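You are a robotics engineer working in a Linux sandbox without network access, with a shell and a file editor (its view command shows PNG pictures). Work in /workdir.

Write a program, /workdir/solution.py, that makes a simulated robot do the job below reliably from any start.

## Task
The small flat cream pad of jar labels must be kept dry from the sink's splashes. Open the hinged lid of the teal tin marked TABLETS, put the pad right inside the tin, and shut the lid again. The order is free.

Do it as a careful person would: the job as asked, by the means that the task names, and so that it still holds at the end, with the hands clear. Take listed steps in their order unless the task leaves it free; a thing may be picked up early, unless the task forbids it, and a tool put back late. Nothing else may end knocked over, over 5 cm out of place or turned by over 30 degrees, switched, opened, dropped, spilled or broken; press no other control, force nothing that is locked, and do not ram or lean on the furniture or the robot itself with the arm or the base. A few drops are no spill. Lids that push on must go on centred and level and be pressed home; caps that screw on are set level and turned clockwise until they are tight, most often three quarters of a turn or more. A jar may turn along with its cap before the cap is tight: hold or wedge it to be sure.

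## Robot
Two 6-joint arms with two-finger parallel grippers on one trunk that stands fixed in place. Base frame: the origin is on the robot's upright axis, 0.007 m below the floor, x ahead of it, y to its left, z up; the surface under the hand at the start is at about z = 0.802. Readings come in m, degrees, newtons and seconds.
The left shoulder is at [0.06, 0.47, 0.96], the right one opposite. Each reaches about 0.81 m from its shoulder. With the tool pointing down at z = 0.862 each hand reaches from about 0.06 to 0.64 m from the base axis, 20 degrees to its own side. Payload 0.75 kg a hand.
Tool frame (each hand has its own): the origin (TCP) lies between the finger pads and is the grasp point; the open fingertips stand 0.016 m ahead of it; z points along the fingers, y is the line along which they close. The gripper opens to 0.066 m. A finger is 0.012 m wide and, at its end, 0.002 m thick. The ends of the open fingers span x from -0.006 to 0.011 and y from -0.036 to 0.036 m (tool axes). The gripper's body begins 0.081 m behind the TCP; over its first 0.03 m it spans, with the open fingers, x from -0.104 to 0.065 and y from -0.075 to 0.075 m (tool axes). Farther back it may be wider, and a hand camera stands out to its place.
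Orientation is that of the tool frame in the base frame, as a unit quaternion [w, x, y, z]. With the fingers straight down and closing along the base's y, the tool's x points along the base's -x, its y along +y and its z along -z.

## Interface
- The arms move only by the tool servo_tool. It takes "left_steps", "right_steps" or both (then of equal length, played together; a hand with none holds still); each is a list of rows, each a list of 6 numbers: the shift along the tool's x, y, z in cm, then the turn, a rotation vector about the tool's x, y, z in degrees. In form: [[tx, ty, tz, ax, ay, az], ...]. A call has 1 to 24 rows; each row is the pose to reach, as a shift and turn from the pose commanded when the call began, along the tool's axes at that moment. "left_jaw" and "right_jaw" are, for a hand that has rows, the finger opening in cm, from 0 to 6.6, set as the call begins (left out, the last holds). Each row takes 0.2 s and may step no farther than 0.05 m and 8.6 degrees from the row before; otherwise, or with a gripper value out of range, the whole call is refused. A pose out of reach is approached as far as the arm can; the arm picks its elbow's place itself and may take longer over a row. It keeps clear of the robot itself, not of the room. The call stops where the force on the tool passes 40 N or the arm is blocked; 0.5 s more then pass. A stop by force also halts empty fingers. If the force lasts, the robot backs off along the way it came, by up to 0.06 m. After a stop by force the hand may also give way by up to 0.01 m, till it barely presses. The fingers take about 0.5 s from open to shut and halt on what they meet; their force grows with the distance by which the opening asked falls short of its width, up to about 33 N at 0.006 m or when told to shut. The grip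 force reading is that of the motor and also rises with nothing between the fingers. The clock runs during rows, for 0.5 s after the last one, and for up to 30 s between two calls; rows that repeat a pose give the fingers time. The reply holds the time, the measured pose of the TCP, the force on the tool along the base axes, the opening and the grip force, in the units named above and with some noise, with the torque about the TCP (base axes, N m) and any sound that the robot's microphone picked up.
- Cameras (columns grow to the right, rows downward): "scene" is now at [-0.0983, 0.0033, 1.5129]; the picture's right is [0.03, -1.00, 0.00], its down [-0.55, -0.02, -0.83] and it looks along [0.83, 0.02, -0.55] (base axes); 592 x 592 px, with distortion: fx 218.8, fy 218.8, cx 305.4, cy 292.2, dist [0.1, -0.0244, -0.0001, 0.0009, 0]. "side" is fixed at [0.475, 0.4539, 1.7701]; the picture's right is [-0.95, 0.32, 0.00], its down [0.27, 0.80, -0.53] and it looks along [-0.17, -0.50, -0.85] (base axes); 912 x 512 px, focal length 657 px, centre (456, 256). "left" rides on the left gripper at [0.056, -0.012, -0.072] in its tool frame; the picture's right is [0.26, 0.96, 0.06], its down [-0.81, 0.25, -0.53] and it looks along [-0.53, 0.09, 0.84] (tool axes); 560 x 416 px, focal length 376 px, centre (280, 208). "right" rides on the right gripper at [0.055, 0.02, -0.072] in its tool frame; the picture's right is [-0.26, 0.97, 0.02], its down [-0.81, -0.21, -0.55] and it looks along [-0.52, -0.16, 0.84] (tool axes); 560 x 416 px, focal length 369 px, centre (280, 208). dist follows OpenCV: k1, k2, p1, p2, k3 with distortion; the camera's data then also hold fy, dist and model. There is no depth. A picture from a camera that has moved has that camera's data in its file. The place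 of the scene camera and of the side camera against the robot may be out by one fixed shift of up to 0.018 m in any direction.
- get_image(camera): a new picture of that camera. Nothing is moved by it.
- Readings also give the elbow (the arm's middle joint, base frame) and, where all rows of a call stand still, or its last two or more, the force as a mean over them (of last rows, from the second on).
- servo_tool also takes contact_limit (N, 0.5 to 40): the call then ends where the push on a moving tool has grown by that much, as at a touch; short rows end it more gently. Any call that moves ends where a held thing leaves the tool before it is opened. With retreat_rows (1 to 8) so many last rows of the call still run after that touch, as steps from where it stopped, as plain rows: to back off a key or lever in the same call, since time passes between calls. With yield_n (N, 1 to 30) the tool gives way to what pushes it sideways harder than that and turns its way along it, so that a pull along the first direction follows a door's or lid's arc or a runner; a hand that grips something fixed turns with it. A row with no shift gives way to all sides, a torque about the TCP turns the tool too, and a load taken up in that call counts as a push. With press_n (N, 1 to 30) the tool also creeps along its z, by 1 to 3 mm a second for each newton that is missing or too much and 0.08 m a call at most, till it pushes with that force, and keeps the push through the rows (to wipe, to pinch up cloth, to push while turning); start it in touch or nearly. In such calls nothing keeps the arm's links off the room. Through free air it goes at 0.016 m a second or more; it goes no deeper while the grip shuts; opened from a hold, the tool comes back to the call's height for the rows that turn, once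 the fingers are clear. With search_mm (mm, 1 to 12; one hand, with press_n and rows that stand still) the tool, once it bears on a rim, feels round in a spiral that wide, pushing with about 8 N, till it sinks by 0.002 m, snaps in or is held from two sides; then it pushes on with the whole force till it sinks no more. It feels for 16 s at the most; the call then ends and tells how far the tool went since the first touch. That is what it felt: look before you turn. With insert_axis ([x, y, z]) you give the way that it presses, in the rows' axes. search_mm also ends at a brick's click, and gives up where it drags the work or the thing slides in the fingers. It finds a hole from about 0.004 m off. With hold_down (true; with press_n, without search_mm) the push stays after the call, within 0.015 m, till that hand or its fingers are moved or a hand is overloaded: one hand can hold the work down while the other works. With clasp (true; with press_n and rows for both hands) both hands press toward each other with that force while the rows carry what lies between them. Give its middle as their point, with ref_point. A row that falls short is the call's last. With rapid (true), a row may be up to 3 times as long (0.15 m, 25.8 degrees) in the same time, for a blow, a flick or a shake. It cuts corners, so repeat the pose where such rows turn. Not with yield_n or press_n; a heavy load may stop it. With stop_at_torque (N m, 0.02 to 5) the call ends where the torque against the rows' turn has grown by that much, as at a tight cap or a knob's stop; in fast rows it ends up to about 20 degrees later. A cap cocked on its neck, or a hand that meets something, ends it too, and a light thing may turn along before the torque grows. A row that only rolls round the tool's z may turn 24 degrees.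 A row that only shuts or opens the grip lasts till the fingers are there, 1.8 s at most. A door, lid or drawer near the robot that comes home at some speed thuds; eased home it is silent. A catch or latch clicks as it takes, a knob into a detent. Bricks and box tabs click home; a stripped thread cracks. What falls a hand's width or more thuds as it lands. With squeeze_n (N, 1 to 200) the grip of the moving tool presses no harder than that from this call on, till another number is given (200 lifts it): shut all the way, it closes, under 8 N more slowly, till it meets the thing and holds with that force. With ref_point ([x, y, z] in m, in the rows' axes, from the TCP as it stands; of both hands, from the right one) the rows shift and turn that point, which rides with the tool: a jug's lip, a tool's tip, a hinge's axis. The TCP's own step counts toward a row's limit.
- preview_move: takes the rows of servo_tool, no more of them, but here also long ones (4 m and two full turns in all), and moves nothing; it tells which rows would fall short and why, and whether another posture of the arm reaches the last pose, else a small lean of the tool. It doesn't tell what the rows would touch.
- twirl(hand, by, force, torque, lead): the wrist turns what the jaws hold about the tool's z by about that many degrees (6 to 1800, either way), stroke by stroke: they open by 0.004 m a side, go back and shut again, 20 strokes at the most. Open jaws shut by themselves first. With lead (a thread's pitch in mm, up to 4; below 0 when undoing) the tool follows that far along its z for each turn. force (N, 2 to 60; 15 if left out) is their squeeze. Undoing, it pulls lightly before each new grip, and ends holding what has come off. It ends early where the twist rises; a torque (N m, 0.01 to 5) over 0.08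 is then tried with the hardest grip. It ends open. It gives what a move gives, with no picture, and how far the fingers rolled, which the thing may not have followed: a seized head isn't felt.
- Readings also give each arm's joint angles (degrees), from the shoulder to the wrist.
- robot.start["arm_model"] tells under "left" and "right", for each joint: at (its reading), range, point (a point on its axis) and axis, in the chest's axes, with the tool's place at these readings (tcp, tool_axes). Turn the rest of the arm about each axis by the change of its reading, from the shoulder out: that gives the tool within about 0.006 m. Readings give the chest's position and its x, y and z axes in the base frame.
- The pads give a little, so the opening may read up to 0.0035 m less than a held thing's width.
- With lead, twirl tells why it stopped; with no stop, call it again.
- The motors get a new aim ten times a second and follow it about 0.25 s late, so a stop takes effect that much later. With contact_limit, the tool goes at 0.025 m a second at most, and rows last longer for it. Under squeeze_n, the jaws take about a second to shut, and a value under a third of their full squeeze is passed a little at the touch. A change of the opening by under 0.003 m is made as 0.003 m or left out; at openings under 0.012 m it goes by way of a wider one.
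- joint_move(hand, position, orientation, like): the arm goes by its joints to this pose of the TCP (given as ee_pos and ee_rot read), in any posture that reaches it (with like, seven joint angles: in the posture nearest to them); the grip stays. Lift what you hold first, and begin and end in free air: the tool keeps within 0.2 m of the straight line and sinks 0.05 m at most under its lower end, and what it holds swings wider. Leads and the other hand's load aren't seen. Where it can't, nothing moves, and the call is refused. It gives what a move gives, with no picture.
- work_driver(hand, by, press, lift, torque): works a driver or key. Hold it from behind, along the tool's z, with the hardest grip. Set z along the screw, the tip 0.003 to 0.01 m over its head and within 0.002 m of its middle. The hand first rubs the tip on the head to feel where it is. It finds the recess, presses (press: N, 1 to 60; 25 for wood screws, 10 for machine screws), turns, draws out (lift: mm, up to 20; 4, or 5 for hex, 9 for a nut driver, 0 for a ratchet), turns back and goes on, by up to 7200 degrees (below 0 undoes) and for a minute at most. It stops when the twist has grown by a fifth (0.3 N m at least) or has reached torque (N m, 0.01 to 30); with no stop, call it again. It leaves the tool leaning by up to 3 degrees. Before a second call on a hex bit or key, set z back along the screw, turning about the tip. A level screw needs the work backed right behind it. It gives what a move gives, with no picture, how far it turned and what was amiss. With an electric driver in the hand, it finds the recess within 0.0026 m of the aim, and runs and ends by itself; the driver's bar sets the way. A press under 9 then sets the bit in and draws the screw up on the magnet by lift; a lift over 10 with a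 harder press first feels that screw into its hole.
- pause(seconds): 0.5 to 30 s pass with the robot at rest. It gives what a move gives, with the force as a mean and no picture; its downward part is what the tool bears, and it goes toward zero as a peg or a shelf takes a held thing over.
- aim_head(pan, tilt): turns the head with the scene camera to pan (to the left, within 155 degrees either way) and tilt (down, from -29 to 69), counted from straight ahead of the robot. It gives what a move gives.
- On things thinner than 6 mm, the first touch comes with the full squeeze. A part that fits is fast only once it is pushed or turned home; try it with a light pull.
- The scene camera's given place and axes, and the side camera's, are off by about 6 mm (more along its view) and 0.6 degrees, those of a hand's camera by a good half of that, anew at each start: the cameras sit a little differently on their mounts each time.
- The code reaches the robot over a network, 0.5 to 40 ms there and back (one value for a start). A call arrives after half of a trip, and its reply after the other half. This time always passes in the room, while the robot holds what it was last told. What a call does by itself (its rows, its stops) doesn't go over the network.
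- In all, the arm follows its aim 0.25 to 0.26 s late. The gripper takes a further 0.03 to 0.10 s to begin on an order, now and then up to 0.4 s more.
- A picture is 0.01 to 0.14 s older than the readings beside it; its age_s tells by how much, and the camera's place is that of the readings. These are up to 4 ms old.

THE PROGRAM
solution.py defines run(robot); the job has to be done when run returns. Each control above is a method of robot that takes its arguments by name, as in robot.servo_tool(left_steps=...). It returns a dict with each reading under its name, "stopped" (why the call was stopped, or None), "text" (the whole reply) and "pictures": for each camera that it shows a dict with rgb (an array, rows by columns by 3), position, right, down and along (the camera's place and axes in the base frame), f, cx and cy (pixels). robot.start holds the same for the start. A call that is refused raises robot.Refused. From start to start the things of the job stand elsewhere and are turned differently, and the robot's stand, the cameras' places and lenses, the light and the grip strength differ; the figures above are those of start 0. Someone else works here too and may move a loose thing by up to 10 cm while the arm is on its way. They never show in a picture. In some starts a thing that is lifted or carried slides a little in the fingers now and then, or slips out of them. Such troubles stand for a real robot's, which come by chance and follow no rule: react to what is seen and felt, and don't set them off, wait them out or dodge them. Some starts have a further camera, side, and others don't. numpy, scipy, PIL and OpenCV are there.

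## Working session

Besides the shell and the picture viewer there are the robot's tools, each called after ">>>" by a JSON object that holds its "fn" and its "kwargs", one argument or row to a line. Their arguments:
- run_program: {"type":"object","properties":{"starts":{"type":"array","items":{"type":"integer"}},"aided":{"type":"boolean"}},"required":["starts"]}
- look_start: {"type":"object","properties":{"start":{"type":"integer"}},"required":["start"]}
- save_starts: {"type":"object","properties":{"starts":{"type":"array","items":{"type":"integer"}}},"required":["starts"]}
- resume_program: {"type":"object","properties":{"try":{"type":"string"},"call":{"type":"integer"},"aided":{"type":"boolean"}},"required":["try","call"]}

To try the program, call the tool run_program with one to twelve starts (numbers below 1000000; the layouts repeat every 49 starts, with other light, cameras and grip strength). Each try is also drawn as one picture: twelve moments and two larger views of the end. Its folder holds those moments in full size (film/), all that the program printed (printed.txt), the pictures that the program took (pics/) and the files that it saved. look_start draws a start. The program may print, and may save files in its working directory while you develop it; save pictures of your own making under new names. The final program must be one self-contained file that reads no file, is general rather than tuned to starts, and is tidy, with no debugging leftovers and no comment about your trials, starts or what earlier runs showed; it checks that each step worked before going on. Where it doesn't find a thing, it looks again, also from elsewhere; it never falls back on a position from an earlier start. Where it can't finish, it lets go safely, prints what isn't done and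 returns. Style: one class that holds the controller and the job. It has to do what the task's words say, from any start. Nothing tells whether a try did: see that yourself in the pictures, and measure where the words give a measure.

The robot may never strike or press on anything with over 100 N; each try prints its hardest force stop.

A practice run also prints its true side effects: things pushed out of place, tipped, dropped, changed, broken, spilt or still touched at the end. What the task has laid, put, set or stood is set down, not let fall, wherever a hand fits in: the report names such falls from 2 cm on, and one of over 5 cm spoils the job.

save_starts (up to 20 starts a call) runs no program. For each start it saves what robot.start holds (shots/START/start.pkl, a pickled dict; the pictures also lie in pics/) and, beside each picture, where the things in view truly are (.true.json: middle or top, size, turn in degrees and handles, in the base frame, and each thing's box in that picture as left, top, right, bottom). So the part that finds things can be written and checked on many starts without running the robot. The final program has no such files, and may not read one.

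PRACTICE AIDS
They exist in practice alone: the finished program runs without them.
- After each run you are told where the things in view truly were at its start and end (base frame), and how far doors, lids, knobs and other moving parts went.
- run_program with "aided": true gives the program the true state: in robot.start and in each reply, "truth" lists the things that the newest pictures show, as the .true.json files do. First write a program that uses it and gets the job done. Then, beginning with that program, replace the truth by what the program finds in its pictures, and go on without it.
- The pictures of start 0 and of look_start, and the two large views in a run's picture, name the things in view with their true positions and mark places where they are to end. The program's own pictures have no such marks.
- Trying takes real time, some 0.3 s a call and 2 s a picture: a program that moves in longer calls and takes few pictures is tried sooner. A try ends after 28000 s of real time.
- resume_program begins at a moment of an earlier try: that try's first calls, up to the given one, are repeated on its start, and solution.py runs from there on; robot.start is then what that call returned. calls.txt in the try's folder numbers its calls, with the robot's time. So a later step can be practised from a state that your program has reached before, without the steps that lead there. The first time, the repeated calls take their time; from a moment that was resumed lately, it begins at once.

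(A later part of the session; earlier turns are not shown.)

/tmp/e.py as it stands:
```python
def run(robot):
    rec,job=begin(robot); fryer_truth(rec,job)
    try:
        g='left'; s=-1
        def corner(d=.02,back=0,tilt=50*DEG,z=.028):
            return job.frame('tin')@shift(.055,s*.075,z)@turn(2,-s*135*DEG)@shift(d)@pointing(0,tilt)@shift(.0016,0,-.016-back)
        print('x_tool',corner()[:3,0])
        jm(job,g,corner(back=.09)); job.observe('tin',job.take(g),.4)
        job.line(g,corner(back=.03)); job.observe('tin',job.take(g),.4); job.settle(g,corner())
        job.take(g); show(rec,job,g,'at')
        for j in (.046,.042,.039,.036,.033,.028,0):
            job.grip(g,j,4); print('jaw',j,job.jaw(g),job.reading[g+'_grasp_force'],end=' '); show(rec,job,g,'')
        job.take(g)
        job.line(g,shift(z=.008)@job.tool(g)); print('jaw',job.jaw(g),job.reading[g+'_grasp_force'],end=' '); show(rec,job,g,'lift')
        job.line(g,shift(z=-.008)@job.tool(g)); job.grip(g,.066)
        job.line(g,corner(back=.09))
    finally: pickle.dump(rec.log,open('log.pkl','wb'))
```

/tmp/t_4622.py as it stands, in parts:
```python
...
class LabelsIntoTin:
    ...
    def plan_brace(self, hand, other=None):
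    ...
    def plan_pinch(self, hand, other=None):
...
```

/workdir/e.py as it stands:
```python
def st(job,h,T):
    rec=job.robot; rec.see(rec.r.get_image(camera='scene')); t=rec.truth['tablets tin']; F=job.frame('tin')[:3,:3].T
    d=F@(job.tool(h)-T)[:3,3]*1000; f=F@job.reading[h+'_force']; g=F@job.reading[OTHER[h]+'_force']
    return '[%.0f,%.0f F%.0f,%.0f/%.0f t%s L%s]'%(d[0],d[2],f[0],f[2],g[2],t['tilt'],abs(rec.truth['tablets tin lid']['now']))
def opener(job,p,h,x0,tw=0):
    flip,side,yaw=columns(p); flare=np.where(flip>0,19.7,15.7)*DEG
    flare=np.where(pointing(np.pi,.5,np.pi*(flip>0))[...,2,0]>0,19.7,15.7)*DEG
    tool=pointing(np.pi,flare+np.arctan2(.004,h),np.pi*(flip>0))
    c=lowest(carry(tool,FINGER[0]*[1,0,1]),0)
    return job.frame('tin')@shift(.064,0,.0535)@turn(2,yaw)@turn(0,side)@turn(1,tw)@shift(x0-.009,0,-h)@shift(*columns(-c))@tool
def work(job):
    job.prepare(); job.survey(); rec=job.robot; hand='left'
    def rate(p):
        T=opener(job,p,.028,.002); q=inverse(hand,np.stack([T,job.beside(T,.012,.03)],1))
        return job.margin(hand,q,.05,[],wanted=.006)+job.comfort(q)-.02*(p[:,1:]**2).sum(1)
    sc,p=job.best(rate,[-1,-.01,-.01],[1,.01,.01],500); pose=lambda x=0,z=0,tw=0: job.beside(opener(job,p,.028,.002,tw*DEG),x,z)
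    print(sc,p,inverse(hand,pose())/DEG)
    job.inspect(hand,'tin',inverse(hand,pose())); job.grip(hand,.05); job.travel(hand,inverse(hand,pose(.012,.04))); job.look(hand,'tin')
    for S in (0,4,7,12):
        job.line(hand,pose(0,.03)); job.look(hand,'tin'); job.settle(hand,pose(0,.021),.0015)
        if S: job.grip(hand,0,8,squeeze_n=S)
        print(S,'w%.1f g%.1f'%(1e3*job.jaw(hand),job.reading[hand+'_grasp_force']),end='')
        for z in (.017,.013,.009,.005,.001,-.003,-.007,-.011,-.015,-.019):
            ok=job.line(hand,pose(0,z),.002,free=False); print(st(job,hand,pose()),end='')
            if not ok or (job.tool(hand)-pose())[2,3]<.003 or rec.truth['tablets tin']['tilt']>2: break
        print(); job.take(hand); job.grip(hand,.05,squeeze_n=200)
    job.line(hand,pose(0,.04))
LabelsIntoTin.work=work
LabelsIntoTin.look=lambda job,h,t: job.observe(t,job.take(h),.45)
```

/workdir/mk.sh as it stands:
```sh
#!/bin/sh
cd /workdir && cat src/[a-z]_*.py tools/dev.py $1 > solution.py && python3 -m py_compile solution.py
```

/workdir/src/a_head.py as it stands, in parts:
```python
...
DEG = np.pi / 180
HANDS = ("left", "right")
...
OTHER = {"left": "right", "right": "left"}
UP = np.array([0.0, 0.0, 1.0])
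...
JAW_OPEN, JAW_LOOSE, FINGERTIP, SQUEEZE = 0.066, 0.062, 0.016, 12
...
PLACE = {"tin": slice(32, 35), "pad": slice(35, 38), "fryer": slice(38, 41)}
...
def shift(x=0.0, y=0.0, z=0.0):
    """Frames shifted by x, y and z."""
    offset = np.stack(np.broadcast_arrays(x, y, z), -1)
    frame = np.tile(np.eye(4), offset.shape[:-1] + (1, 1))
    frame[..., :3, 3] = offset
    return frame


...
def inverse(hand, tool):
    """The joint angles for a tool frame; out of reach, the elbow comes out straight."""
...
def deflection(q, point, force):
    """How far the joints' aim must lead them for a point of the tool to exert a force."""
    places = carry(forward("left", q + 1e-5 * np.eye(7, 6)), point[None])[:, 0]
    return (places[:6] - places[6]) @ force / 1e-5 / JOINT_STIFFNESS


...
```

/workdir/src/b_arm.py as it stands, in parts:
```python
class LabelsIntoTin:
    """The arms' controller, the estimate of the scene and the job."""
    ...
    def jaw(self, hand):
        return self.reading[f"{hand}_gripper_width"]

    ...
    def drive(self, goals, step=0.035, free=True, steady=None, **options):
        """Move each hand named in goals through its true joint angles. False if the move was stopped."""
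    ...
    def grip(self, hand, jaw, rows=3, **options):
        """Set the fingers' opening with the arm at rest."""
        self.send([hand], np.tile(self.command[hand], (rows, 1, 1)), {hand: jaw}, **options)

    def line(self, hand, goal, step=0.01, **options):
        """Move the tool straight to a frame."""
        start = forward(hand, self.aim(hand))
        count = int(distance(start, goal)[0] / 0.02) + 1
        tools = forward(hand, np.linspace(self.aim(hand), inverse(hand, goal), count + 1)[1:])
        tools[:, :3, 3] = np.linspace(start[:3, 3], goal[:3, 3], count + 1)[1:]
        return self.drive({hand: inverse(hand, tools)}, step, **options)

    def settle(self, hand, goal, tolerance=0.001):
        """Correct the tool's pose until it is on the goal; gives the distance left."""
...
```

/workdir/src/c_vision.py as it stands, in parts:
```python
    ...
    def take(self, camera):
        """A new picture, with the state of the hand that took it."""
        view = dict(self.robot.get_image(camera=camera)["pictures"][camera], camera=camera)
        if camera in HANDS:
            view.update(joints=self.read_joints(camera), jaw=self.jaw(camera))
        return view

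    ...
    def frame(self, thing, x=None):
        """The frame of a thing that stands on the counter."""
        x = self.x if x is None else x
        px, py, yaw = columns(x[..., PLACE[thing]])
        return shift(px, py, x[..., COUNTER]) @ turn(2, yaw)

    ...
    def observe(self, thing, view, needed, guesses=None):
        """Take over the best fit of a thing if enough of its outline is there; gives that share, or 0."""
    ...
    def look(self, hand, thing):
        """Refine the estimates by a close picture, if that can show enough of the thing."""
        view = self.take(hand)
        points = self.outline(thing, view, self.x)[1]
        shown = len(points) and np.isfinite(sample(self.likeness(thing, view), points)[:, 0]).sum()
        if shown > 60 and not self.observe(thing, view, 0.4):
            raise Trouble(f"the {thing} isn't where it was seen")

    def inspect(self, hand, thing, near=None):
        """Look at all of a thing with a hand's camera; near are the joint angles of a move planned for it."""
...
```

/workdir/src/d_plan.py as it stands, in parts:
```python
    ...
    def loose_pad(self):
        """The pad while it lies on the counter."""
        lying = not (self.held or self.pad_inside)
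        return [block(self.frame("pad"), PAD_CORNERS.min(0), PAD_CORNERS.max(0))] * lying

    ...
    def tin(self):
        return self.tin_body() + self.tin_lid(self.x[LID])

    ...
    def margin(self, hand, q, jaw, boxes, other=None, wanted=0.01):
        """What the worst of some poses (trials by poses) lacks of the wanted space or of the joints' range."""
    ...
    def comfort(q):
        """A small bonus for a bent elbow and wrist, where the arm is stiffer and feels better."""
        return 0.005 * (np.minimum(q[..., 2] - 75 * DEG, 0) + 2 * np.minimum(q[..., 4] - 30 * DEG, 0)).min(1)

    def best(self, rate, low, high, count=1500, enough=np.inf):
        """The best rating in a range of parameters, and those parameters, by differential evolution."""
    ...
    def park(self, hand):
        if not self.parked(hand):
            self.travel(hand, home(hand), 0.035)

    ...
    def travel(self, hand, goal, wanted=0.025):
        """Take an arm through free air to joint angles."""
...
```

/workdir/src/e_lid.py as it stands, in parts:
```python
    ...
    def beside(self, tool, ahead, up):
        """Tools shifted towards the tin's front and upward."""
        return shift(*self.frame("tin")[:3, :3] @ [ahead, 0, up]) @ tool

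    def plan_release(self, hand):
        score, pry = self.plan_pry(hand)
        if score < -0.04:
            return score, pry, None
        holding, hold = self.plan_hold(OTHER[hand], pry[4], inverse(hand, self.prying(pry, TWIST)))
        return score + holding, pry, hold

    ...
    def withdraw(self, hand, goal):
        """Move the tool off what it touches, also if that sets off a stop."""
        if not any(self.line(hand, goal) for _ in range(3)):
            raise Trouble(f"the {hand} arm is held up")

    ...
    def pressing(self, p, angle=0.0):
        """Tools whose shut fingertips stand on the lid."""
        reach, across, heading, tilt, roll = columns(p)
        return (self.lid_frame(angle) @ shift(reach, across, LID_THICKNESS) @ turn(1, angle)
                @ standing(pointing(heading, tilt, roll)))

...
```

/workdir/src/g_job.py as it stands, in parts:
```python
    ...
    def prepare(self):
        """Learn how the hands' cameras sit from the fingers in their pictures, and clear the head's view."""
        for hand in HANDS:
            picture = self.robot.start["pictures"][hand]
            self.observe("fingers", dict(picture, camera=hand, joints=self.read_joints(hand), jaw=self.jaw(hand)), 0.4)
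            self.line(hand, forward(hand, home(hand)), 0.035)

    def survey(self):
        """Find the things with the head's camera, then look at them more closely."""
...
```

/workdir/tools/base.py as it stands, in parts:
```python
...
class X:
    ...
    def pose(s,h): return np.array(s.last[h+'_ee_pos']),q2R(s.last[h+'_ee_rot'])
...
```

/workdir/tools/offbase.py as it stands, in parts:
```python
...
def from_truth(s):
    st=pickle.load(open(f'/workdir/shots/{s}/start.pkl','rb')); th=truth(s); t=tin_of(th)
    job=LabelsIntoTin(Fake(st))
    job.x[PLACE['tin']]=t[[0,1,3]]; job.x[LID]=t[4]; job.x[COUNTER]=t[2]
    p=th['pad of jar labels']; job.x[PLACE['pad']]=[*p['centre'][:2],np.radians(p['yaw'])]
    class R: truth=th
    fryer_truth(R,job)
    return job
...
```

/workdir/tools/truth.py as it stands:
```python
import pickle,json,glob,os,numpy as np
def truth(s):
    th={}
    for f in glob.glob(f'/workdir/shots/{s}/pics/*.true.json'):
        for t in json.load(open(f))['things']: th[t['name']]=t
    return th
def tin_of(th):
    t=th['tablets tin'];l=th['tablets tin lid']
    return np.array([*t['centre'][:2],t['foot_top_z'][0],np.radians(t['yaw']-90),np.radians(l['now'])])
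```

```bash
cd /workdir && sed -n 1,100p tools/e_lid_w2.txt; cat tools/offbase.py off.sh
```

```text
    # ---------------------------------------------------------------- the catch

    def beside(self, tool, ahead, up=0.0):
        """Tools shifted towards the tin's front and upward."""
        return shift(*self.frame("tin")[:3, :3] @ [ahead, 0, up]) @ tool

    def bracing(self, p):
        """Tools that have a corner of the lower finger's pad on the tin's front wall."""
        flip, heading, slope, roll, across, height = columns(p)
        flip = np.copysign(1, flip)
        tool = pointing(np.pi + heading, np.pi / 2 - slope, flip * np.pi / 2 + roll)
        corner = lowest(carry(tool, mirrored(fingers(JAW_OPEN, 1)[0], -flip)), 0)
        return self.frame("tin") @ shift(TIN_DEPTH / 2, across, height) @ shift(*columns(-corner)) @ tool

    def plan_brace(self, hand, other=None):
        def rate(p):
            tool = self.bracing(p)
            q = inverse(hand, np.stack([tool, self.beside(tool, 0.03, 0.005)], 1))
            balls = arm_balls(hand, q[:, 0], JAW_OPEN)
            # Only the pad's rubber grips, and it touches only if it faces the wall far more than the tip does.
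            _, facing, ahead = columns(np.abs(self.frame("tin")[:3, 0] @ tool[:, :3, :3]))
            boxes = self.tin_lid(0) + self.tin_lid(6 * DEG) + self.loose_pad()
            return (self.margin(hand, q, JAW_OPEN, boxes, other, 0.006) + 0.5 * self.comfort(q)
                    + 5 * np.minimum(clearance(balls, self.tin_body()) + 0.0003, 0)
                    + 0.1 * np.minimum(np.minimum(facing - 2 * ahead, facing - 0.6), 0)
                    + 0.01 * np.minimum(facing - 0.8, 0) - 4 * p[:, 4] ** 2)

        return self.best(rate, [-1, -1.9, 0, -1.6, -0.04, 0.012], [1, 1.9, 1.2, 1.6, 0.04, 0.042], 3000)

    def pinching(self, p):
        """Tools that take the tab by its sides or by its faces."""
        quarter, sweep, yaw, roll, across = columns(p)
        quarter = np.floor(quarter)
        middle = shift(TAB_END - 0.005, across * (quarter % 2), 0.003)
        return (self.lid_frame(0) @ middle @ turn(0, quarter * np.pi / 2 + roll) @ turn(2, yaw)
                @ turn(1, sweep - np.pi / 2) @ shift(-0.0034, 0, 0.006 - FINGERTIP))

    def plan_pinch(self, hand, other=None):
        def rate(p):
            tool = self.pinching(p)
            q = inverse(hand, np.stack([tool, self.beside(tool, 0.025), self.beside(tool, 0, 0.02)], 1))
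            return (self.margin(hand, q, jaw, self.loose_pad(), other, 0.006) + 0.5 * self.comfort(q)
                    + 3 * np.minimum(clearance(arm_balls(hand, q[:, 0], jaw), self.tin()) - 0.0015, 0)
                    - 0.015 * (p[:, 2:4] ** 2).sum(1))

        plans = []
        for quarter, jaw in enumerate((0.046, 0.022) * 2):
            plans.append((*self.best(rate, [quarter, -2, -0.5, -0.5, -0.01], [quarter, 2, 0.5, 0.5, 0.01], 500), jaw))
        return max(plans, key=lambda plan: plan[0])

    def plan_release(self, hand):
        """Plans for pinching the tab with this hand and bracing with the other; each has the first choice once."""
        holder, plans = OTHER[hand], []
        for pinch in (None, self.plan_pinch(hand)[1]):
            score, brace = self.plan_brace(holder, None if pinch is None else inverse(hand, self.pinching(pinch)))
            more, pinch, jaw = self.plan_pinch(hand, inverse(holder, self.bracing(brace)))
            plans.append((score + more, brace, pinch, jaw))
        return max(plans, key=lambda plan: plan[0])

    def release_catch(self):
        """Pull the tab forward and up, while a finger's pad of the other hand holds the tin down by its front wall."""
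        def pinching(ahead, up=0.0):
            return self.beside(self.pinching(pinch), ahead, up)

        def bracing(ahead, up=0.0):
            return self.beside(self.bracing(brace), ahead, up)

        hand, brace, pinch, jaw = self.choose(self.plan_release, "release the catch")
        holder = OTHER[hand]
        self.park(hand)
        self.inspect(holder, "tin", inverse(holder, bracing(0)))
        self.travel(holder, inverse(holder, bracing(0.03, 0.005)))
        self.look(holder, "tin")
        self.settle(holder, bracing(0.006), 0.002)
        self.inspect(hand, "tin", inverse(hand, pinching(0)))
        self.grip(hand, jaw, 1)
        self.travel(hand, inverse(hand, pinching(0.025)))
        self.look(hand, "tin")
        self.settle(hand, pinching(0.006), 0.0015)
        self.line(hand, pinching(0), 0.004, free=False)
        self.grip(hand, 0, 4)
        self.probe('set', {hand: pinching(0), holder: bracing(0)})  # DEV
        self.line(holder, bracing(0), 0.004, free=False)
        tip, front = np.array([0, -np.sign(brace[0]) * JAW_OPEN / 2, FINGERTIP]), self.frame("tin")[:3, 0]
        q, held = inverse(hand, pinching(0)), inverse(holder, bracing(0))
        for pull, lift in ((10, 0), (12, 5), (14, 10), (16, 15), (20, 20)):
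            goals = {hand: [q + deflection(q, 0.01 * UP, pull * front + lift * UP)],
                     holder: [held + deflection(held, tip, -pull * front - lift / 2 * UP)]}
            done = self.drive(goals, 0.004, free=False, steady=holder)
            self.probe((pull, lift), {hand: pinching(0), holder: bracing(0)})  # DEV
            up = self.tool(hand)[2, 3] - pinching(0)[2, 3]
            if up > 0.008 or not done:
                break
        self.drive({hand: [inverse(hand, pinching(-0.002, 0.02))], holder: [held]}, 0.004, free=False, steady=holder)
        self.probe((0, 0), {hand: pinching(0), holder: bracing(0)})  # DEV
        self.withdraw(holder, bracing(0.008))
        self.grip(hand, jaw)
        self.withdraw(hand, pinching(0.025, 0.02))
        self.touched_tin(8 * DEG)
import glob,sys,os
exec(open('/workdir/tools/truth.py').read())
class Fake:
    Refused=Exception
    def __init__(s,st): s.start=st; s.log=[0]
def from_truth(s):
    st=pickle.load(open(f'/workdir/shots/{s}/start.pkl','rb')); th=truth(s); t=tin_of(th)
    job=LabelsIntoTin(Fake(st))
    job.x[PLACE['tin']]=t[[0,1,3]]; job.x[LID]=t[4]; job.x[COUNTER]=t[2]
    p=th['pad of jar labels']; job.x[PLACE['pad']]=[*p['centre'][:2],np.radians(p['yaw'])]
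    class R: truth=th
    fryer_truth(R,job)
    return job
def replay(run):
    """Yields (job, view, truth) for each hand picture of a logged run, with the doubt loosened as a run would."""
    L=pickle.load(open(f'/workdir/runs/{run}/log.pkl','rb')); rec=Rec(Fake(L[0])); job=LabelsIntoTin(rec)
    for h in HANDS: job.observe('fingers',dict(L[0]['pictures'][h],camera=h,joints=job.read_joints(h),jaw=job.jaw(h)),.4)
    first=True
    for i,r in enumerate(L[1:],1):
        rec.see(r); n,k=r['_call']
        if n=='get_image':
            c=k['camera']
            if first:
                first=False; t=rec.tin(); job.x[PLACE['tin']]=t[:3]; job.x[LID]=t[3]; job.x[COUNTER]=t[4]; job.forget(np.r_[PLACE['tin'],LID,COUNTER],[.002,.002,.02,.02,.001]); job.x[PLACE['pad']]=rec.pad(); fryer_truth(rec,job)
            v=dict(r['pictures'][c],camera=c)
            if c in HANDS: v.update(joints=job.read_joints(c),jaw=job.jaw(c))
            yield i,job,v,rec
        elif 'left_ee_pos' in r:
            old={h:job.tool(h) for h in HANDS}; job.reading=r
            for h in HANDS:
                m,t=distance(old[h],job.tool(h))
                if m>.001: job.loosen(OFFSETS[h],JOINT_DRIFT*np.sqrt(min(m+.2*t+.01,.5)))
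def sheet(ims,n,scale,out='/workdir/v/a.png'):
    ims=[cv2.resize(im,None,fx=scale,fy=scale,interpolation=cv2.INTER_AREA) for im in ims]
    while len(ims)%n: ims.append(ims[0]*0)
    cv2.imwrite(out,np.vstack([np.hstack(ims[i:i+n]) for i in range(0,len(ims),n)]))
LabelsIntoTin.offline=True
#!/bin/sh
cd /workdir && cat src/[a-z]_*.py tools/dev.py tools/expbase.py tools/offbase.py $1 > /tmp/t_$$.py && shift && OMP_NUM_THREADS=1 OPENBLAS_NUM_THREADS=1 python3 /tmp/t_$$.py "$@"
```

View /workdir/runs/039_start37/film.png

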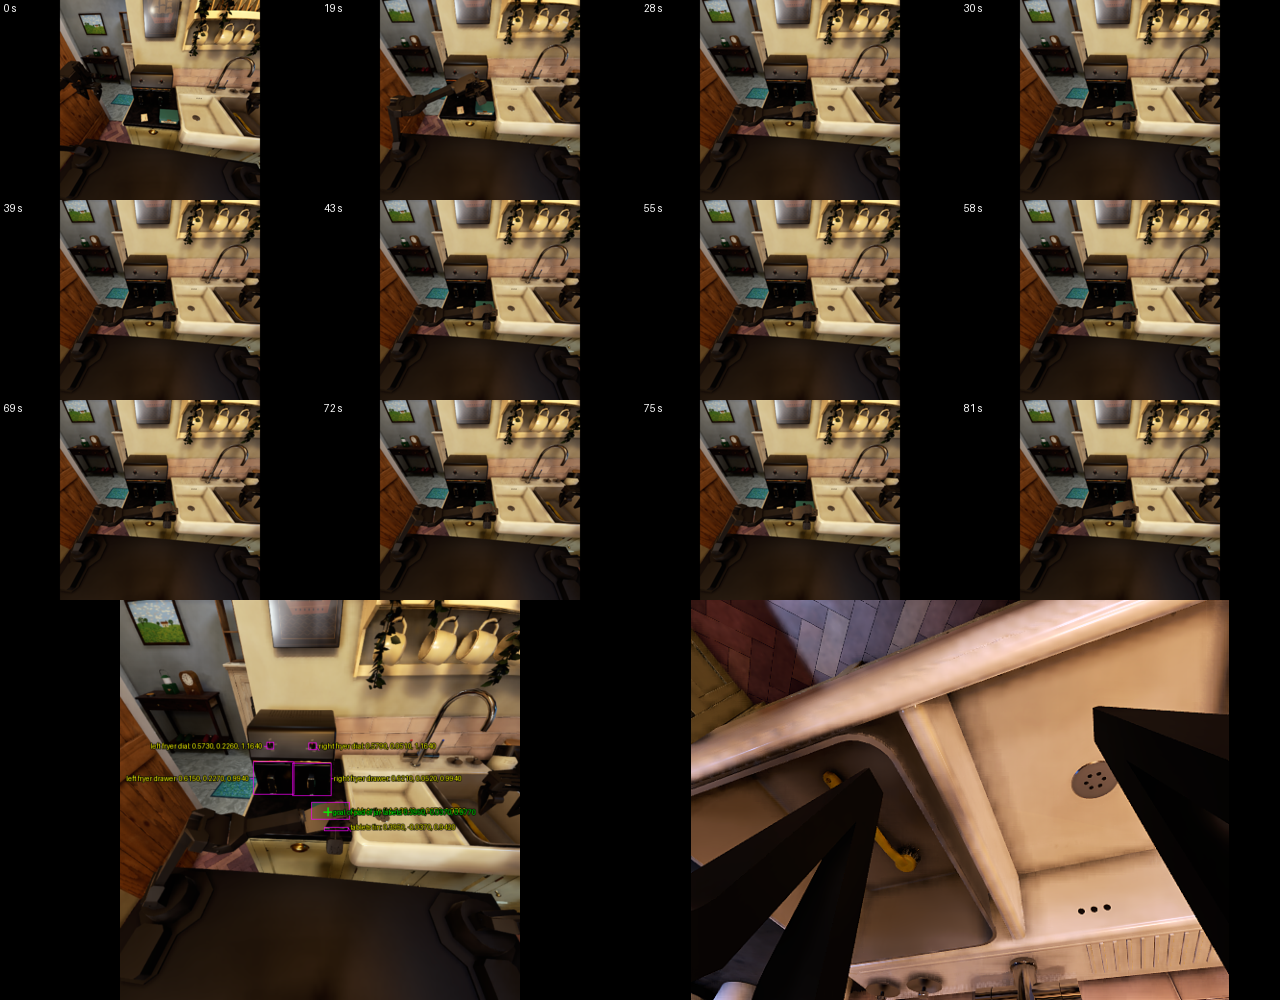

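```bash
cd /workdir && cp tools/e_lid_w2.txt src/e_lid.py && cat > /tmp/w2.py <<'E'
L=[int(a) for a in sys.argv[1:]]
for s in L:
    job=from_truth(s); job.joints=home; t0=time.time()
    out=[]
    for h in HANDS:
        sc,b,p,j=job.plan_release(h)
        out.append('%s %4.0f (brace alone %4.0f pinch alone %4.0f) q%d'%(h[0],1e3*sc,1e3*job.plan_brace(OTHER[h])[0],1e3*job.plan_pinch(h)[0],p[0]))
    T=np.linalg.inv(job.frame('fryer'))@job.frame('tin')
    print('%2d front %4.0f tin %.2f %.2f rel %.2f %.2f'%(s,(job.x[PLACE['tin']][2]/DEG+180)%360-180,*job.x[PLACE['tin']][:2],*T[:2,3]),' | '.join(out),flush=True)
E
(./off.sh /tmp/w2.py 6 1 28 13 10 12 46 9 31 16 24 26 4 11 > /tmp/a.txt &
./off.sh /tmp/w2.py 37 48 42 25 43 44 20 34 29 22 2 14 8 47 27 > /tmp/b.txt; wait); cat /tmp/a.txt /tmp/b.txt
```

```text
 6 front   21 tin 0.45 0.04 rel -0.16 -0.16 l  -69 (brace alone  -43 pinch alone  -23) q0 | r -117 (brace alone  -16 pinch alone -101) q3
 1 front   33 tin 0.45 -0.07 rel -0.19 -0.16 l  -40 (brace alone  -24 pinch alone   -2) q1 | r  -27 (brace alone   -0 pinch alone  -18) q2
28 front   71 tin 0.49 -0.03 rel -0.16 -0.14 l  -42 (brace alone  -34 pinch alone   -2) q1 | r  -92 (brace alone   -1 pinch alone  -43) q1
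13 front   82 tin 0.42 -0.04 rel -0.21 -0.18 l   -4 (brace alone   -3 pinch alone   -0) q3 | r  -57 (brace alone   -0 pinch alone  -10) q2
10 front   94 tin 0.49 -0.02 rel -0.11 -0.17 l   -8 (brace alone   -2 pinch alone   -1) q1 | r  -78 (brace alone   -0 pinch alone  -25) q0
12 front   94 tin 0.46 0.05 rel -0.18 -0.12 l  -34 (brace alone  -32 pinch alone   -0) q1 | r  -58 (brace alone   -0 pinch alone  -32) q3
46 front   98 tin 0.47 0.05 rel -0.12 -0.18 l  -21 (brace alone  -19 pinch alone   -2) q1 | r  -81 (brace alone   -0 pinch alone  -29) q1
 9 front  100 tin 0.47 -0.04 rel -0.10 -0.18 l  -15 (brace alone   -1 pinch alone   -2) q1 | r  -62 (brace alone   -0 pinch alone   -5) q3
31 front  109 tin 0.43 0.09 rel -0.16 -0.13 l  -11 (brace alone  -10 pinch alone   -0) q3 | r  -48 (brace alone   -0 pinch alone  -27) q1
16 front  126 tin 0.48 0.06 rel -0.16 -0.15 l  -13 (brace alone   -1 pinch alone   -0) q3 | r   -7 (brace alone   -0 pinch alone   -3) q3
24 front  153 tin 0.43 0.06 rel -0.15 -0.17 l  -17 (brace alone   -0 pinch alone   -0) q1 | r   -3 (brace alone   -0 pinch alone   -2) q1
26 front  155 tin 0.38 0.06 rel -0.17 -0.09 l  -14 (brace alone   -0 pinch alone   -0) q2 | r   -4 (brace alone   -0 pinch alone   -2) q1
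 4 front  167 tin 0.51 -0.04 rel -0.11 -0.18 l  -17 (brace alone   -1 pinch alone   -0) q1 | r  -16 (brace alone   -1 pinch alone   -1) q3
11 front  170 tin 0.45 -0.02 rel -0.13 -0.17 l  -22 (brace alone   -1 pinch alone   -0) q1 | r  -18 (brace alone   -0 pinch alone   -0) q3
37 front -178 tin 0.39 -0.04 rel -0.18 -0.17 l  -17 (brace alone   -1 pinch alone   -1) q3 | r  -11 (brace alone   -1 pinch alone   -1) q2
48 front -162 tin 0.38 0.14 rel -0.22 -0.10 l  -17 (brace alone   -0 pinch alone   -1) q1 | r   -6 (brace alone   -1 pinch alone   -2) q3
42 front -156 tin 0.52 0.05 rel -0.13 -0.14 l   -4 (brace alone   -1 pinch alone   -2) q3 | r  -21 (brace alone   -1 pinch alone   -0) q1
25 front -137 tin 0.40 0.04 rel -0.20 -0.14 l   -3 (brace alone   -0 pinch alone   -2) q1 | r  -13 (brace alone   -0 pinch alone   -1) q1
43 front -137 tin 0.41 -0.04 rel -0.20 -0.12 l   -4 (brace alone   -1 pinch alone   -2) q1 | r  -13 (brace alone   -0 pinch alone   -0) q1
44 front -115 tin 0.47 -0.00 rel -0.18 -0.18 l  -32 (brace alone   -1 pinch alone   -6) q3 | r   -8 (brace alone   -1 pinch alone   -0) q1
20 front -113 tin 0.47 -0.04 rel -0.18 -0.10 l  -25 (brace alone   -0 pinch alone  -14) q1 | r  -11 (brace alone   -1 pinch alone   -0) q2
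34 front  -99 tin 0.53 -0.01 rel -0.12 -0.16 l  -88 (brace alone   -1 pinch alone  -28) q3 | r  -16 (brace alone   -8 pinch alone   -1) q1
29 front  -83 tin 0.36 0.07 rel -0.19 -0.13 l  -41 (brace alone   -0 pinch alone   -4) q2 | r  -13 (brace alone   -2 pinch alone   -0) q1
22 front  -82 tin 0.43 0.07 rel -0.15 -0.18 l  -56 (brace alone   -1 pinch alone   -9) q2 | r  -11 (brace alone   -3 pinch alone   -1) q1
 2 front  -71 tin 0.37 0.05 rel -0.19 -0.11 l  -49 (brace alone   -1 pinch alone   -6) q2 | r  -30 (brace alone  -12 pinch alone   -1) q3
14 front  -66 tin 0.48 0.01 rel -0.16 -0.17 l -133 (brace alone   -2 pinch alone -132) q0 | r -118 (brace alone -111 pinch alone   -2) q1
 8 front  -36 tin 0.52 -0.07 rel -0.16 -0.15 l -127 (brace alone   -1 pinch alone -126) q3 | r -132 (brace alone -126 pinch alone   -6) q1
47 front  -35 tin 0.45 -0.09 rel -0.15 -0.16 l -127 (brace alone   -1 pinch alone -126) q0 | r -129 (brace alone -126 pinch alone   -3) q0
27 front  -19 tin 0.53 -0.09 rel -0.12 -0.17 l -128 (brace alone   -2 pinch alone -126) q2 | r -135 (brace alone -126 pinch alone   -9) q0
```

```bash
cd /workdir && python3 - <<'E'
s=open('e.py').read()
head=s[:s.index('def work')]
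open('e.py','w').write(head+'''def work(job):
    job.prepare(); job.survey(); rec=job.robot
    for h,x0,P in ((.03,0,18),):
        def plan(hand):
            def rate(p):
                T=opener(job,p,h,x0); q=inverse(hand,np.stack([T,job.beside(T,.012,.02)],1))
                return job.margin(hand,q,.05,job.loose_pad(),wanted=.006)+job.comfort(q)-.02*(p[:,1:]**2).sum(1)
            return job.best(rate,[-1,-.15,-.05],[1,.15,.05],500)
        sc,p,hand=max((*plan(h),h) for h in HANDS); holder=OTHER[hand]; pose=lambda x=0,z=0,tw=0: job.beside(opener(job,p,h,x0,tw*DEG),x,z)
        def rate(b):
            q=inverse(holder,shift(z=np.array([0,.03]))@job.pressing(b)[:,None])
            return job.margin(holder,q,0,[],inverse(hand,pose()))+2*job.comfort(q)-.003*b[:,3]**2
        s2,b=job.best(rate,[.007,-.02,-np.pi,0,-np.pi],[.007,.02,np.pi,1.2,np.pi],800); print(hand,round(1e3*sc),round(1e3*s2),p.round(2))
        job.park(hand); job.inspect(holder,'tin',inverse(holder,job.pressing(b))); job.travel(holder,inverse(holder,shift(z=.03)@job.pressing(b))); job.look(holder,'tin')
        job.inspect(hand,'tin',inverse(hand,pose())); job.grip(hand,.05); job.travel(hand,inverse(hand,pose(.012,.04))); job.look(hand,'tin')
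        job.line(hand,pose(.006)); job.look(hand,'tin'); job.settle(hand,pose(.003),.0015)
        job.grip(holder,0); job.settle(holder,shift(z=.006)@job.pressing(b),.0015); qb=inverse(holder,job.pressing(b))
        job.drive({holder:[qb+deflection(qb,FINGERTIP*UP,-P*UP)]},.004,free=False)
        job.line(hand,pose(-.002),.004,free=False); job.grip(hand,0,4); print('  w%.1f g%.0f'%(1e3*job.jaw(hand),job.reading[hand+'_grasp_force']),st(job,hand,pose()),end='')
        for lift,tw in ((0,3),(3,5),(6,6),(9,7),(12,8),(15,9),(18,10),(22,11)):
            q=inverse(hand,pose(0,0,tw))
            ok=job.drive({hand:[q+deflection(q,(FINGERTIP-h)*UP,lift*UP)]},.004,free=False)
            print(st(job,hand,pose(0,0,tw)),end='' if ok else 'STOP')
            if rec.tin()[3]>2.4*DEG or rec.truth['tablets tin']['tilt']>5 or not ok: break
        print(); job.take(hand)
        job.line(hand,pose(0,.003),.004); job.grip(hand,.05); job.withdraw(holder,shift(z=.04)@job.pressing(b)); job.withdraw(hand,pose(.012,.04))
LabelsIntoTin.work=work
LabelsIntoTin.look=lambda job,h,t: job.observe(t,job.take(h),.45)
''')
E
./mk.sh e.py
```

```text
(no output)
```

>>> {"fn": "run_program", "kwargs": {
  "starts": [25,43,26,16,44],
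  "aided": true
}}

```text
start 25: the program ran to its end; ended at 52 s after 40 calls; force stops 0; side effects: none; picture: runs/040_start25/film.png
truly, at the start (base frame, m): tablets tin lid middle [0.396, 0.044, 0.958], turned to -0.0 degrees (shut 0.0, open 100.0); pad of jar labels middle [0.394, 0.271, 0.907], turned 159.0 degrees; tablets tin middle [0.396, 0.044, 0.929], turned -47.0 degrees; left fryer dial middle [0.583, 0.284, 1.152], turned to 0.0 degrees (shut 0.0, open 240.0); right fryer dial middle [0.593, 0.109, 1.152], turned to 0.0 degrees (shut 0.0, open 240.0); left fryer drawer middle [0.625, 0.286, 0.981], slid to 0.0 (shut 0.0, open 0.2); right fryer drawer middle [0.635, 0.112, 0.981], slid to 0.0 (shut 0.0, open 0.2); air fryer middle [0.723, 0.205, 1.057], turned -87.0 degrees
truly, at the end (base frame, m): tablets tin lid middle [0.398, 0.047, 0.958], turned to -0.0 degrees (shut 0.0, open 100.0); pad of jar labels middle [0.394, 0.271, 0.907], turned 159.0 degrees; tablets tin middle [0.398, 0.048, 0.929], turned -50.0 degrees; right fryer dial middle [0.593, 0.109, 1.152], turned to 0.0 degrees (shut 0.0, open 240.0); right fryer drawer middle [0.635, 0.112, 0.981], slid to 0.0 (shut 0.0, open 0.2); left fryer dial middle [0.583, 0.284, 1.152], turned to 0.0 degrees (shut 0.0, open 240.0); left fryer drawer middle [0.625, 0.286, 0.981], slid to 0.0 (shut 0.0, open 0.2); air fryer middle [0.723, 0.205, 1.057], turned -87.0 degrees
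truly, parts that move: tablets tin lid turns from 0 (shut) to 100 (open) degrees: -0 at the start, -0 to -0 on the way, -0 at the end; left fryer dial turns from 0 (shut) to 240 (open) degrees: 0 at the start, 0 to 0 on the way, 0 at the end; right fryer dial turns from 0 (shut) to 240 (open) degrees: 0 at the start, 0 to 0 on the way, 0 at the end; left fryer drawer slides from 0 (shut) to 200 (open) mm: 0 at the start, 0 to 0 on the way, 0 at the end; right fryer drawer slides from 0 (shut) to 200 (open) mm: 0 at the start, 0 to 0 on the way, 0 at the end
right 0 -1 [ 0.76 -0.04  0.01]
  w22.7 g26 [-0,-3 F16,0/25 t0 L0.0][-0,-3 F0,-1/4 t0 L0.0]STOP

start 43: the program ran to its end; ended at 54 s after 48 calls; force stops 0; side effects: none; picture: runs/040_start43/film.png
truly, at the start (base frame, m): tablets tin lid middle [0.413, -0.042, 0.954], turned to 0.0 degrees (shut 0.0, open 100.0); pad of jar labels middle [0.422, 0.123, 0.904], turned -107.0 degrees; tablets tin middle [0.414, -0.042, 0.926], turned -47.0 degrees; right fryer dial middle [0.618, -0.009, 1.148], turned to 0.0 degrees (shut 0.0, open 240.0); right fryer drawer middle [0.66, -0.015, 0.977], slid to 0.0 (shut 0.0, open 0.2)
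truly, at the end (base frame, m): tablets tin lid middle [0.416, -0.04, 0.954], turned to 0.0 degrees (shut 0.0, open 100.0); pad of jar labels middle [0.422, 0.123, 0.904], turned -107.0 degrees; tablets tin middle [0.416, -0.039, 0.926], turned -47.0 degrees; right fryer dial middle [0.618, -0.009, 1.148], turned to 0.0 degrees (shut 0.0, open 240.0); right fryer drawer middle [0.66, -0.015, 0.977], slid to 0.0 (shut 0.0, open 0.2); left fryer dial middle [0.639, 0.164, 1.148], turned to 0.0 degrees (shut 0.0, open 240.0); left fryer drawer middle [0.681, 0.159, 0.977], slid to 0.0 (shut 0.0, open 0.2); air fryer middle [0.763, 0.061, 1.053], turned -97.0 degrees
truly, parts that move: tablets tin lid turns from 0 (shut) to 100 (open) degrees: 0 at the start, 0 to 0 on the way, 0 at the end; right fryer dial turns from 0 (shut) to 240 (open) degrees: 0 at the start, 0 to 0 on the way, 0 at the end; right fryer drawer slides from 0 (shut) to 200 (open) mm: 0 at the start, 0 to 0 on the way, 0 at the end; left fryer dial turns from 0 (shut) to 240 (open) degrees: 0 at the start, 0 to 0 on the way, 0 at the end; left fryer drawer slides from 0 (shut) to 200 (open) mm: 0 at the start, 0 to 0 on the way, 0 at the end
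right 0 -2 [-0.9 -0.   0. ]
  w25.1 g22 [0,-3 F22,0/25 t0 L0.0][2,-4 F-20,-1/27 t0 L0.0][2,-4 F-17,0/26 t0 L0.0][3,-4 F-16,-2/26 t0 L0.0][3,-4 F-15,-5/24 t0 L0.0][4,-5 F-16,-6/26 t0 L0.0][4,-4 F-16,-8/26 t1 L0.0][3,-1 F-13,-9/26 t2 L0.0][2,3 F-12,-10/27 t4 L0.0]

start 26: the program ran to its end; ended at 60 s after 52 calls; force stops 0; side effects: tablet tin was pushed out of place; tablet tin lid is still touched; picture: runs/040_start26/film.png
truly, at the start (base frame, m): tablets tin lid middle [0.383, 0.06, 0.958], turned to 0.0 degrees (shut 0.0, open 100.0); pad of jar labels middle [0.354, 0.299, 0.907], turned -131.0 degrees; tablets tin middle [0.384, 0.06, 0.929], turned -115.0 degrees; left fryer dial middle [0.556, 0.242, 1.151], turned to 0.0 degrees (shut 0.0, open 240.0); right fryer dial middle [0.556, 0.067, 1.151], turned to 0.0 degrees (shut 0.0, open 240.0); left fryer drawer middle [0.598, 0.242, 0.981], slid to 0.0 (shut 0.0, open 0.2); right fryer drawer middle [0.598, 0.067, 0.981], slid to 0.0 (shut 0.0, open 0.2); air fryer middle [0.691, 0.155, 1.056], turned -90.0 degrees; washing-up bowl middle [0.482, -0.691, 0.868], turned -90.0 degrees; tap spout middle [0.723, -0.548, 1.22], turned to 35.0 degrees (shut -40.0, open 40.0)
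truly, at the end (base frame, m): tablets tin lid middle [0.383, 0.055, 0.979], turned to 0.0 degrees (shut 0.0, open 100.0); pad of jar labels middle [0.354, 0.299, 0.907], turned -131.0 degrees; tablets tin middle [0.38, 0.046, 0.952], turned -115.0 degrees; right fryer drawer middle [0.598, 0.067, 0.981], slid to 0.0 (shut 0.0, open 0.2); right fryer dial middle [0.556, 0.067, 1.151], turned to 0.0 degrees (shut 0.0, open 240.0); left fryer drawer middle [0.598, 0.242, 0.981], slid to 0.0 (shut 0.0, open 0.2); left fryer dial middle [0.556, 0.242, 1.151], turned to 0.0 degrees (shut 0.0, open 240.0); air fryer middle [0.691, 0.155, 1.056], turned -90.0 degrees
truly, parts that move: tablets tin lid turns from 0 (shut) to 100 (open) degrees: 0 at the start, 0 to 0 on the way, 0 at the end; left fryer dial turns from 0 (shut) to 240 (open) degrees: 0 at the start, 0 to 0 on the way, 0 at the end; right fryer dial turns from 0 (shut) to 240 (open) degrees: 0 at the start, 0 to 0 on the way, 0 at the end; left fryer drawer slides from 0 (shut) to 200 (open) mm: 0 at the start, 0 to 0 on the way, 0 at the end; right fryer drawer slides from 0 (shut) to 200 (open) mm: 0 at the start, 0 to 0 on the way, 0 at the end; tap spout turns from -40 (shut) to 40 (open) degrees: 35 at the start, 35 to 35 on the way, 35 at the end; dishwasher door turns from 0 (shut) to 88 (open) degrees: -0 at the start, -0 to -0 on the way, -0 at the end
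left 0 -2 [-0.68 -0.    0.  ]
  w25.1 g34 [-0,-2 F14,-0/21 t0 L0.0][1,-3 F-16,0/22 t0 L0.0][2,-3 F-16,-0/22 t0 L0.0][3,-4 F-16,-4/22 t0 L0.0][3,-4 F-12,-7/22 t0 L0.0][3,-4 F-11,-8/22 t0 L0.0][3,-4 F-13,-10/24 t0 L0.0][3,-4 F-12,-11/25 t0 L0.0][2,-1 F-13,-14/21 t2 L0.0]

start 16: the program ran to its end; ended at 62 s after 51 calls; force stops 0; side effects: tablet tin was pushed out of place; tablet tin lid is still touched; picture: runs/040_start16/film.png
truly, at the start (base frame, m): tablets tin lid middle [0.481, 0.065, 0.963], turned to 0.0 degrees (shut 0.0, open 100.0); pad of jar labels middle [0.484, 0.274, 0.912], turned -179.0 degrees; tablets tin middle [0.482, 0.064, 0.934], turned -144.0 degrees; right fryer dial middle [0.637, 0.134, 1.156], turned to 0.0 degrees (shut 0.0, open 240.0); left fryer dial middle [0.627, 0.309, 1.156], turned to 0.0 degrees (shut 0.0, open 240.0); right fryer drawer middle [0.679, 0.136, 0.986], slid to 0.0 (shut 0.0, open 0.2); left fryer drawer middle [0.669, 0.311, 0.986], slid to 0.0 (shut 0.0, open 0.2)
truly, at the end (base frame, m): tablets tin lid middle [0.481, 0.063, 0.985], turned to 0.1 degrees (shut 0.0, open 100.0); pad of jar labels middle [0.484, 0.274, 0.912], turned -179.0 degrees; tablets tin middle [0.477, 0.058, 0.957], turned -143.0 degrees; right fryer drawer middle [0.679, 0.136, 0.986], slid to 0.0 (shut 0.0, open 0.2); right fryer dial middle [0.637, 0.134, 1.156], turned to 0.0 degrees (shut 0.0, open 240.0); left fryer drawer middle [0.669, 0.311, 0.986], slid to 0.0 (shut 0.0, open 0.2); left fryer dial middle [0.627, 0.309, 1.156], turned to 0.0 degrees (shut 0.0, open 240.0); air fryer middle [0.767, 0.229, 1.061], turned -87.0 degrees
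truly, parts that move: tablets tin lid turns from 0 (shut) to 100 (open) degrees: 0 at the start, 0 to 0.1 on the way, 0.1 at the end; right fryer dial turns from 0 (shut) to 240 (open) degrees: 0 at the start, 0 to 0 on the way, 0 at the end; left fryer dial turns from 0 (shut) to 240 (open) degrees: 0 at the start, 0 to 0 on the way, 0 at the end; right fryer drawer slides from 0 (shut) to 200 (open) mm: 0 at the start, 0 to 0 on the way, 0 at the end; left fryer drawer slides from 0 (shut) to 200 (open) mm: 0 at the start, 0 to 0 on the way, 0 at the end; dishwasher door turns from 0 (shut) to 88 (open) degrees: -0 at the start, -0 to -0 on the way, -0 at the end
left 0 -4 [-0.96 -0.   -0.  ]
  w23.7 g33 [0,-3 F24,-0/20 t0 L0.0][2,-3 F-20,-0/21 t0 L0.0][3,-4 F-18,0/20 t0 L0.0][3,-4 F-19,-1/20 t0 L0.0][4,-4 F-17,-2/20 t0 L0.0][4,-4 F-17,-6/20 t0 L0.0][4,-5 F-19,-8/20 t0 L0.0][3,-5 F-21,-9/21 t0 L0.0][1,-5 F-26,-12/20 t0 L0.0]

start 44: the program ran to its end; ended at 53 s after 47 calls; force stops 0; side effects: none; picture: runs/040_start44/film.png
truly, at the start (base frame, m): tablets tin lid middle [0.465, -0.005, 0.959], turned to -0.0 degrees (shut 0.0, open 100.0); pad of jar labels middle [0.415, 0.16, 0.908], turned -62.0 degrees; tablets tin middle [0.466, -0.004, 0.93], turned -25.0 degrees; right fryer dial middle [0.651, 0.088, 1.153], turned to 0.0 degrees (shut 0.0, open 240.0)
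truly, at the end (base frame, m): tablets tin lid middle [0.468, -0.001, 0.959], turned to -0.0 degrees (shut 0.0, open 100.0); pad of jar labels middle [0.415, 0.16, 0.908], turned -62.0 degrees; tablets tin middle [0.468, 0.0, 0.93], turned -24.0 degrees; right fryer dial middle [0.651, 0.088, 1.153], turned to 0.0 degrees (shut 0.0, open 240.0); right fryer drawer middle [0.693, 0.088, 0.982], slid to 0.0 (shut 0.0, open 0.2); left fryer dial middle [0.654, 0.263, 1.153], turned to 0.0 degrees (shut 0.0, open 240.0); left fryer drawer middle [0.696, 0.263, 0.982], slid to 0.0 (shut 0.0, open 0.2); air fryer middle [0.788, 0.173, 1.058], turned -91.0 degrees
truly, parts that move: tablets tin lid turns from 0 (shut) to 100 (open) degrees: -0 at the start, -0 to -0 on the way, -0 at the end; right fryer dial turns from 0 (shut) to 240 (open) degrees: 0 at the start, 0 to 0 on the way, 0 at the end; left fryer dial turns from 0 (shut) to 240 (open) degrees: 0 at the start, 0 to 0 on the way, 0 at the end; right fryer drawer slides from 0 (shut) to 200 (open) mm: 0 at the start, 0 to 0 on the way, 0 at the end; left fryer drawer slides from 0 (shut) to 200 (open) mm: 0 at the start, 0 to 0 on the way, 0 at the end
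right -9 -2 [-1.    0.04  0.05]
  w25.0 g32 [1,-2 F21,-1/22 t0 L0.0][2,-3 F-21,-0/23 t0 L0.0][3,-4 F-20,-2/23 t0 L0.0][3,-4 F-18,-3/22 t0 L0.0][3,-4 F-18,-4/23 t0 L0.0][3,-4 F-16,-8/23 t0 L0.0][3,-4 F-19,-10/24 t0 L0.0][2,-5 F-22,-11/24 t0 L0.0][1,-5 F-29,-11/23 t0 L0.0]
```

```bash
cd /workdir && for d in runs/02[5-9]* runs/03[0-8]*; do [ -f $d/fits.txt ] && x=$(grep -E "^[0-9]+ (5|10|15|20|25|30)  [lr] |click" $d/fits.txt | sed -e 's/| tin.*lid/L/' -e 's/ w [0-9.]*//' -e 's/^[0-9]* //' | cut -c1-50 | tr '\n' ';') && [ -n "$x" ] && echo "${d##*/}: $x"; done; grep -h STOP runs/040*/fits.txt
```

```text
028_start2: heard: click;5  l -0,-1,-1 F 1,1,12 L -0.0;10  l -0,-1,-2 F 1,0,12 L -0.0;15  l -0,-1,-2 F 4,1,18 L -0.0;20  l -0,-1,-2 F 6,1,23 L -0.0;25  l -0,-1,-2 F -2,0,24 L -0.0;
028_start23: 5  l -1,0,3 F 0,0,15 L 1.7;heard: click;10  l -0,0,-0 F -2,-2,15 L -0.0;15  l -0,0,-0 F 1,3,16 L -0.0;20  l -0,0,-1 F 0,-1,21 L -0.0;25  l -0,0,-1 F -0,2,26 L -0.0;
029_start1: heard: click;5  r -0,1,3 F 6,1,15 L -0.0;
029_start37: heard: click;5  l 0,1,1 F -2,1,15 L -0.0;
029_start4: heard: click;5  r -1,1,2 F -3,0,11 L -0.0;
029_start45: 5  l -1,1,4 F 0,-5,11 L 1.6;heard: click;10  l -1,0,1 F -2,10,19 L -0.0;
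029_start47: heard: click;5  r 0,2,4 F -3,-4,11 L -0.0;
029_start5: 5  r 0,1,4 F 1,-1,15 L 1.7;heard: click;10  r 0,1,1 F 6,2,18 L -0.0;
032_start22: heard: click;5  l 1,0,-1 F 1,0,9 L -0.0;
33 STOP stopped in row 4 (right hand): the held thing left the tool; the comma [2.3, -2.3, 3.9] [0.1, -0.5, -0.6]
```

```bash
cd /workdir && ls runs/040_start16/pics runs/039_start37/pics | tr '\n' ' '; python3 - <<'E'
import cv2,glob,numpy as np
fs=sorted(glob.glob('/workdir/runs/040_start16/pics/*left.png'))[-1:]+sorted(glob.glob('/workdir/runs/040_start43/pics/*right.png'))[-1:]+sorted(glob.glob('/workdir/runs/039_start37/pics/*left.png'))[-2:]
print(fs)
ims=[(255*(cv2.imread(f)/255.)**.5).astype('u1') for f in fs]
cv2.imwrite('/workdir/v/a.png',np.vstack([np.hstack(ims[:2]),np.hstack(ims[2:4])]))
E
```

```text
runs/039_start37/pics: 000_left.json 000_left.png 000_right.json 000_right.png 000_scene.json 000_scene.png 000_side.json 000_side.png 004_scene.json 004_scene.png 006_right.json 006_right.png 010_left.json 010_left.png 013_left.json 013_left.png 016_left.json 016_left.png 018_left.json 018_left.png 024_scene.json 024_scene.png 026_scene.json 026_scene.png 028_scene.json 028_scene.png 030_scene.json 030_scene.png 032_scene.json 032_scene.png 033_left.json 033_left.png 036_left.json 036_left.png 041_scene.json 041_scene.png 043_scene.json 043_scene.png 045_scene.json 045_scene.png 047_scene.json 047_scene.png 048_left.json 048_left.png 051_left.json 051_left.png 060_scene.json 060_scene.png 062_scene.json 062_scene.png 064_scene.json 064_scene.png 066_scene.json 066_scene.png 068_scene.json 068_scene.png 069_left.json 069_left.png 072_left.json 072_left.png 080_scene.json 080_scene.png 082_scene.json 082_scene.png 084_scene.json 084_scene.png 086_scene.json 086_scene.png 088_scene.json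 088_scene.png 090_scene.json 090_scene.png 092_scene.json 092_scene.png 094_scene.json 094_scene.png 095_left.json 095_left.png  runs/040_start16/pics: 000_left.json 000_left.png 000_right.json 000_right.png 000_scene.json 000_scene.png 000_side.json 000_side.png 005_scene.json 005_scene.png 007_left.json 007_left.png 010_left.json 010_left.png 015_right.json 015_right.png 017_right.json 017_right.png 020_left.json 020_left.png 023_left.json 023_left.png 025_left.json 025_left.png 036_scene.json 036_scene.png 038_scene.json 038_scene.png 040_scene.json 040_scene.png 042_scene.json 042_scene.png 044_scene.json 044_scene.png 046_scene.json 046_scene.png 048_scene.json 048_scene.png 050_scene.json 050_scene.png 052_scene.json 052_scene.png 053_left.json 053_left.png ['/workdir/runs/040_start16/pics/053_left.png', '/workdir/runs/040_start43/pics/050_right.png', '/workdir/runs/039_start37/pics/072_left.png', '/workdir/runs/039_start37/pics/095_left.png']
```

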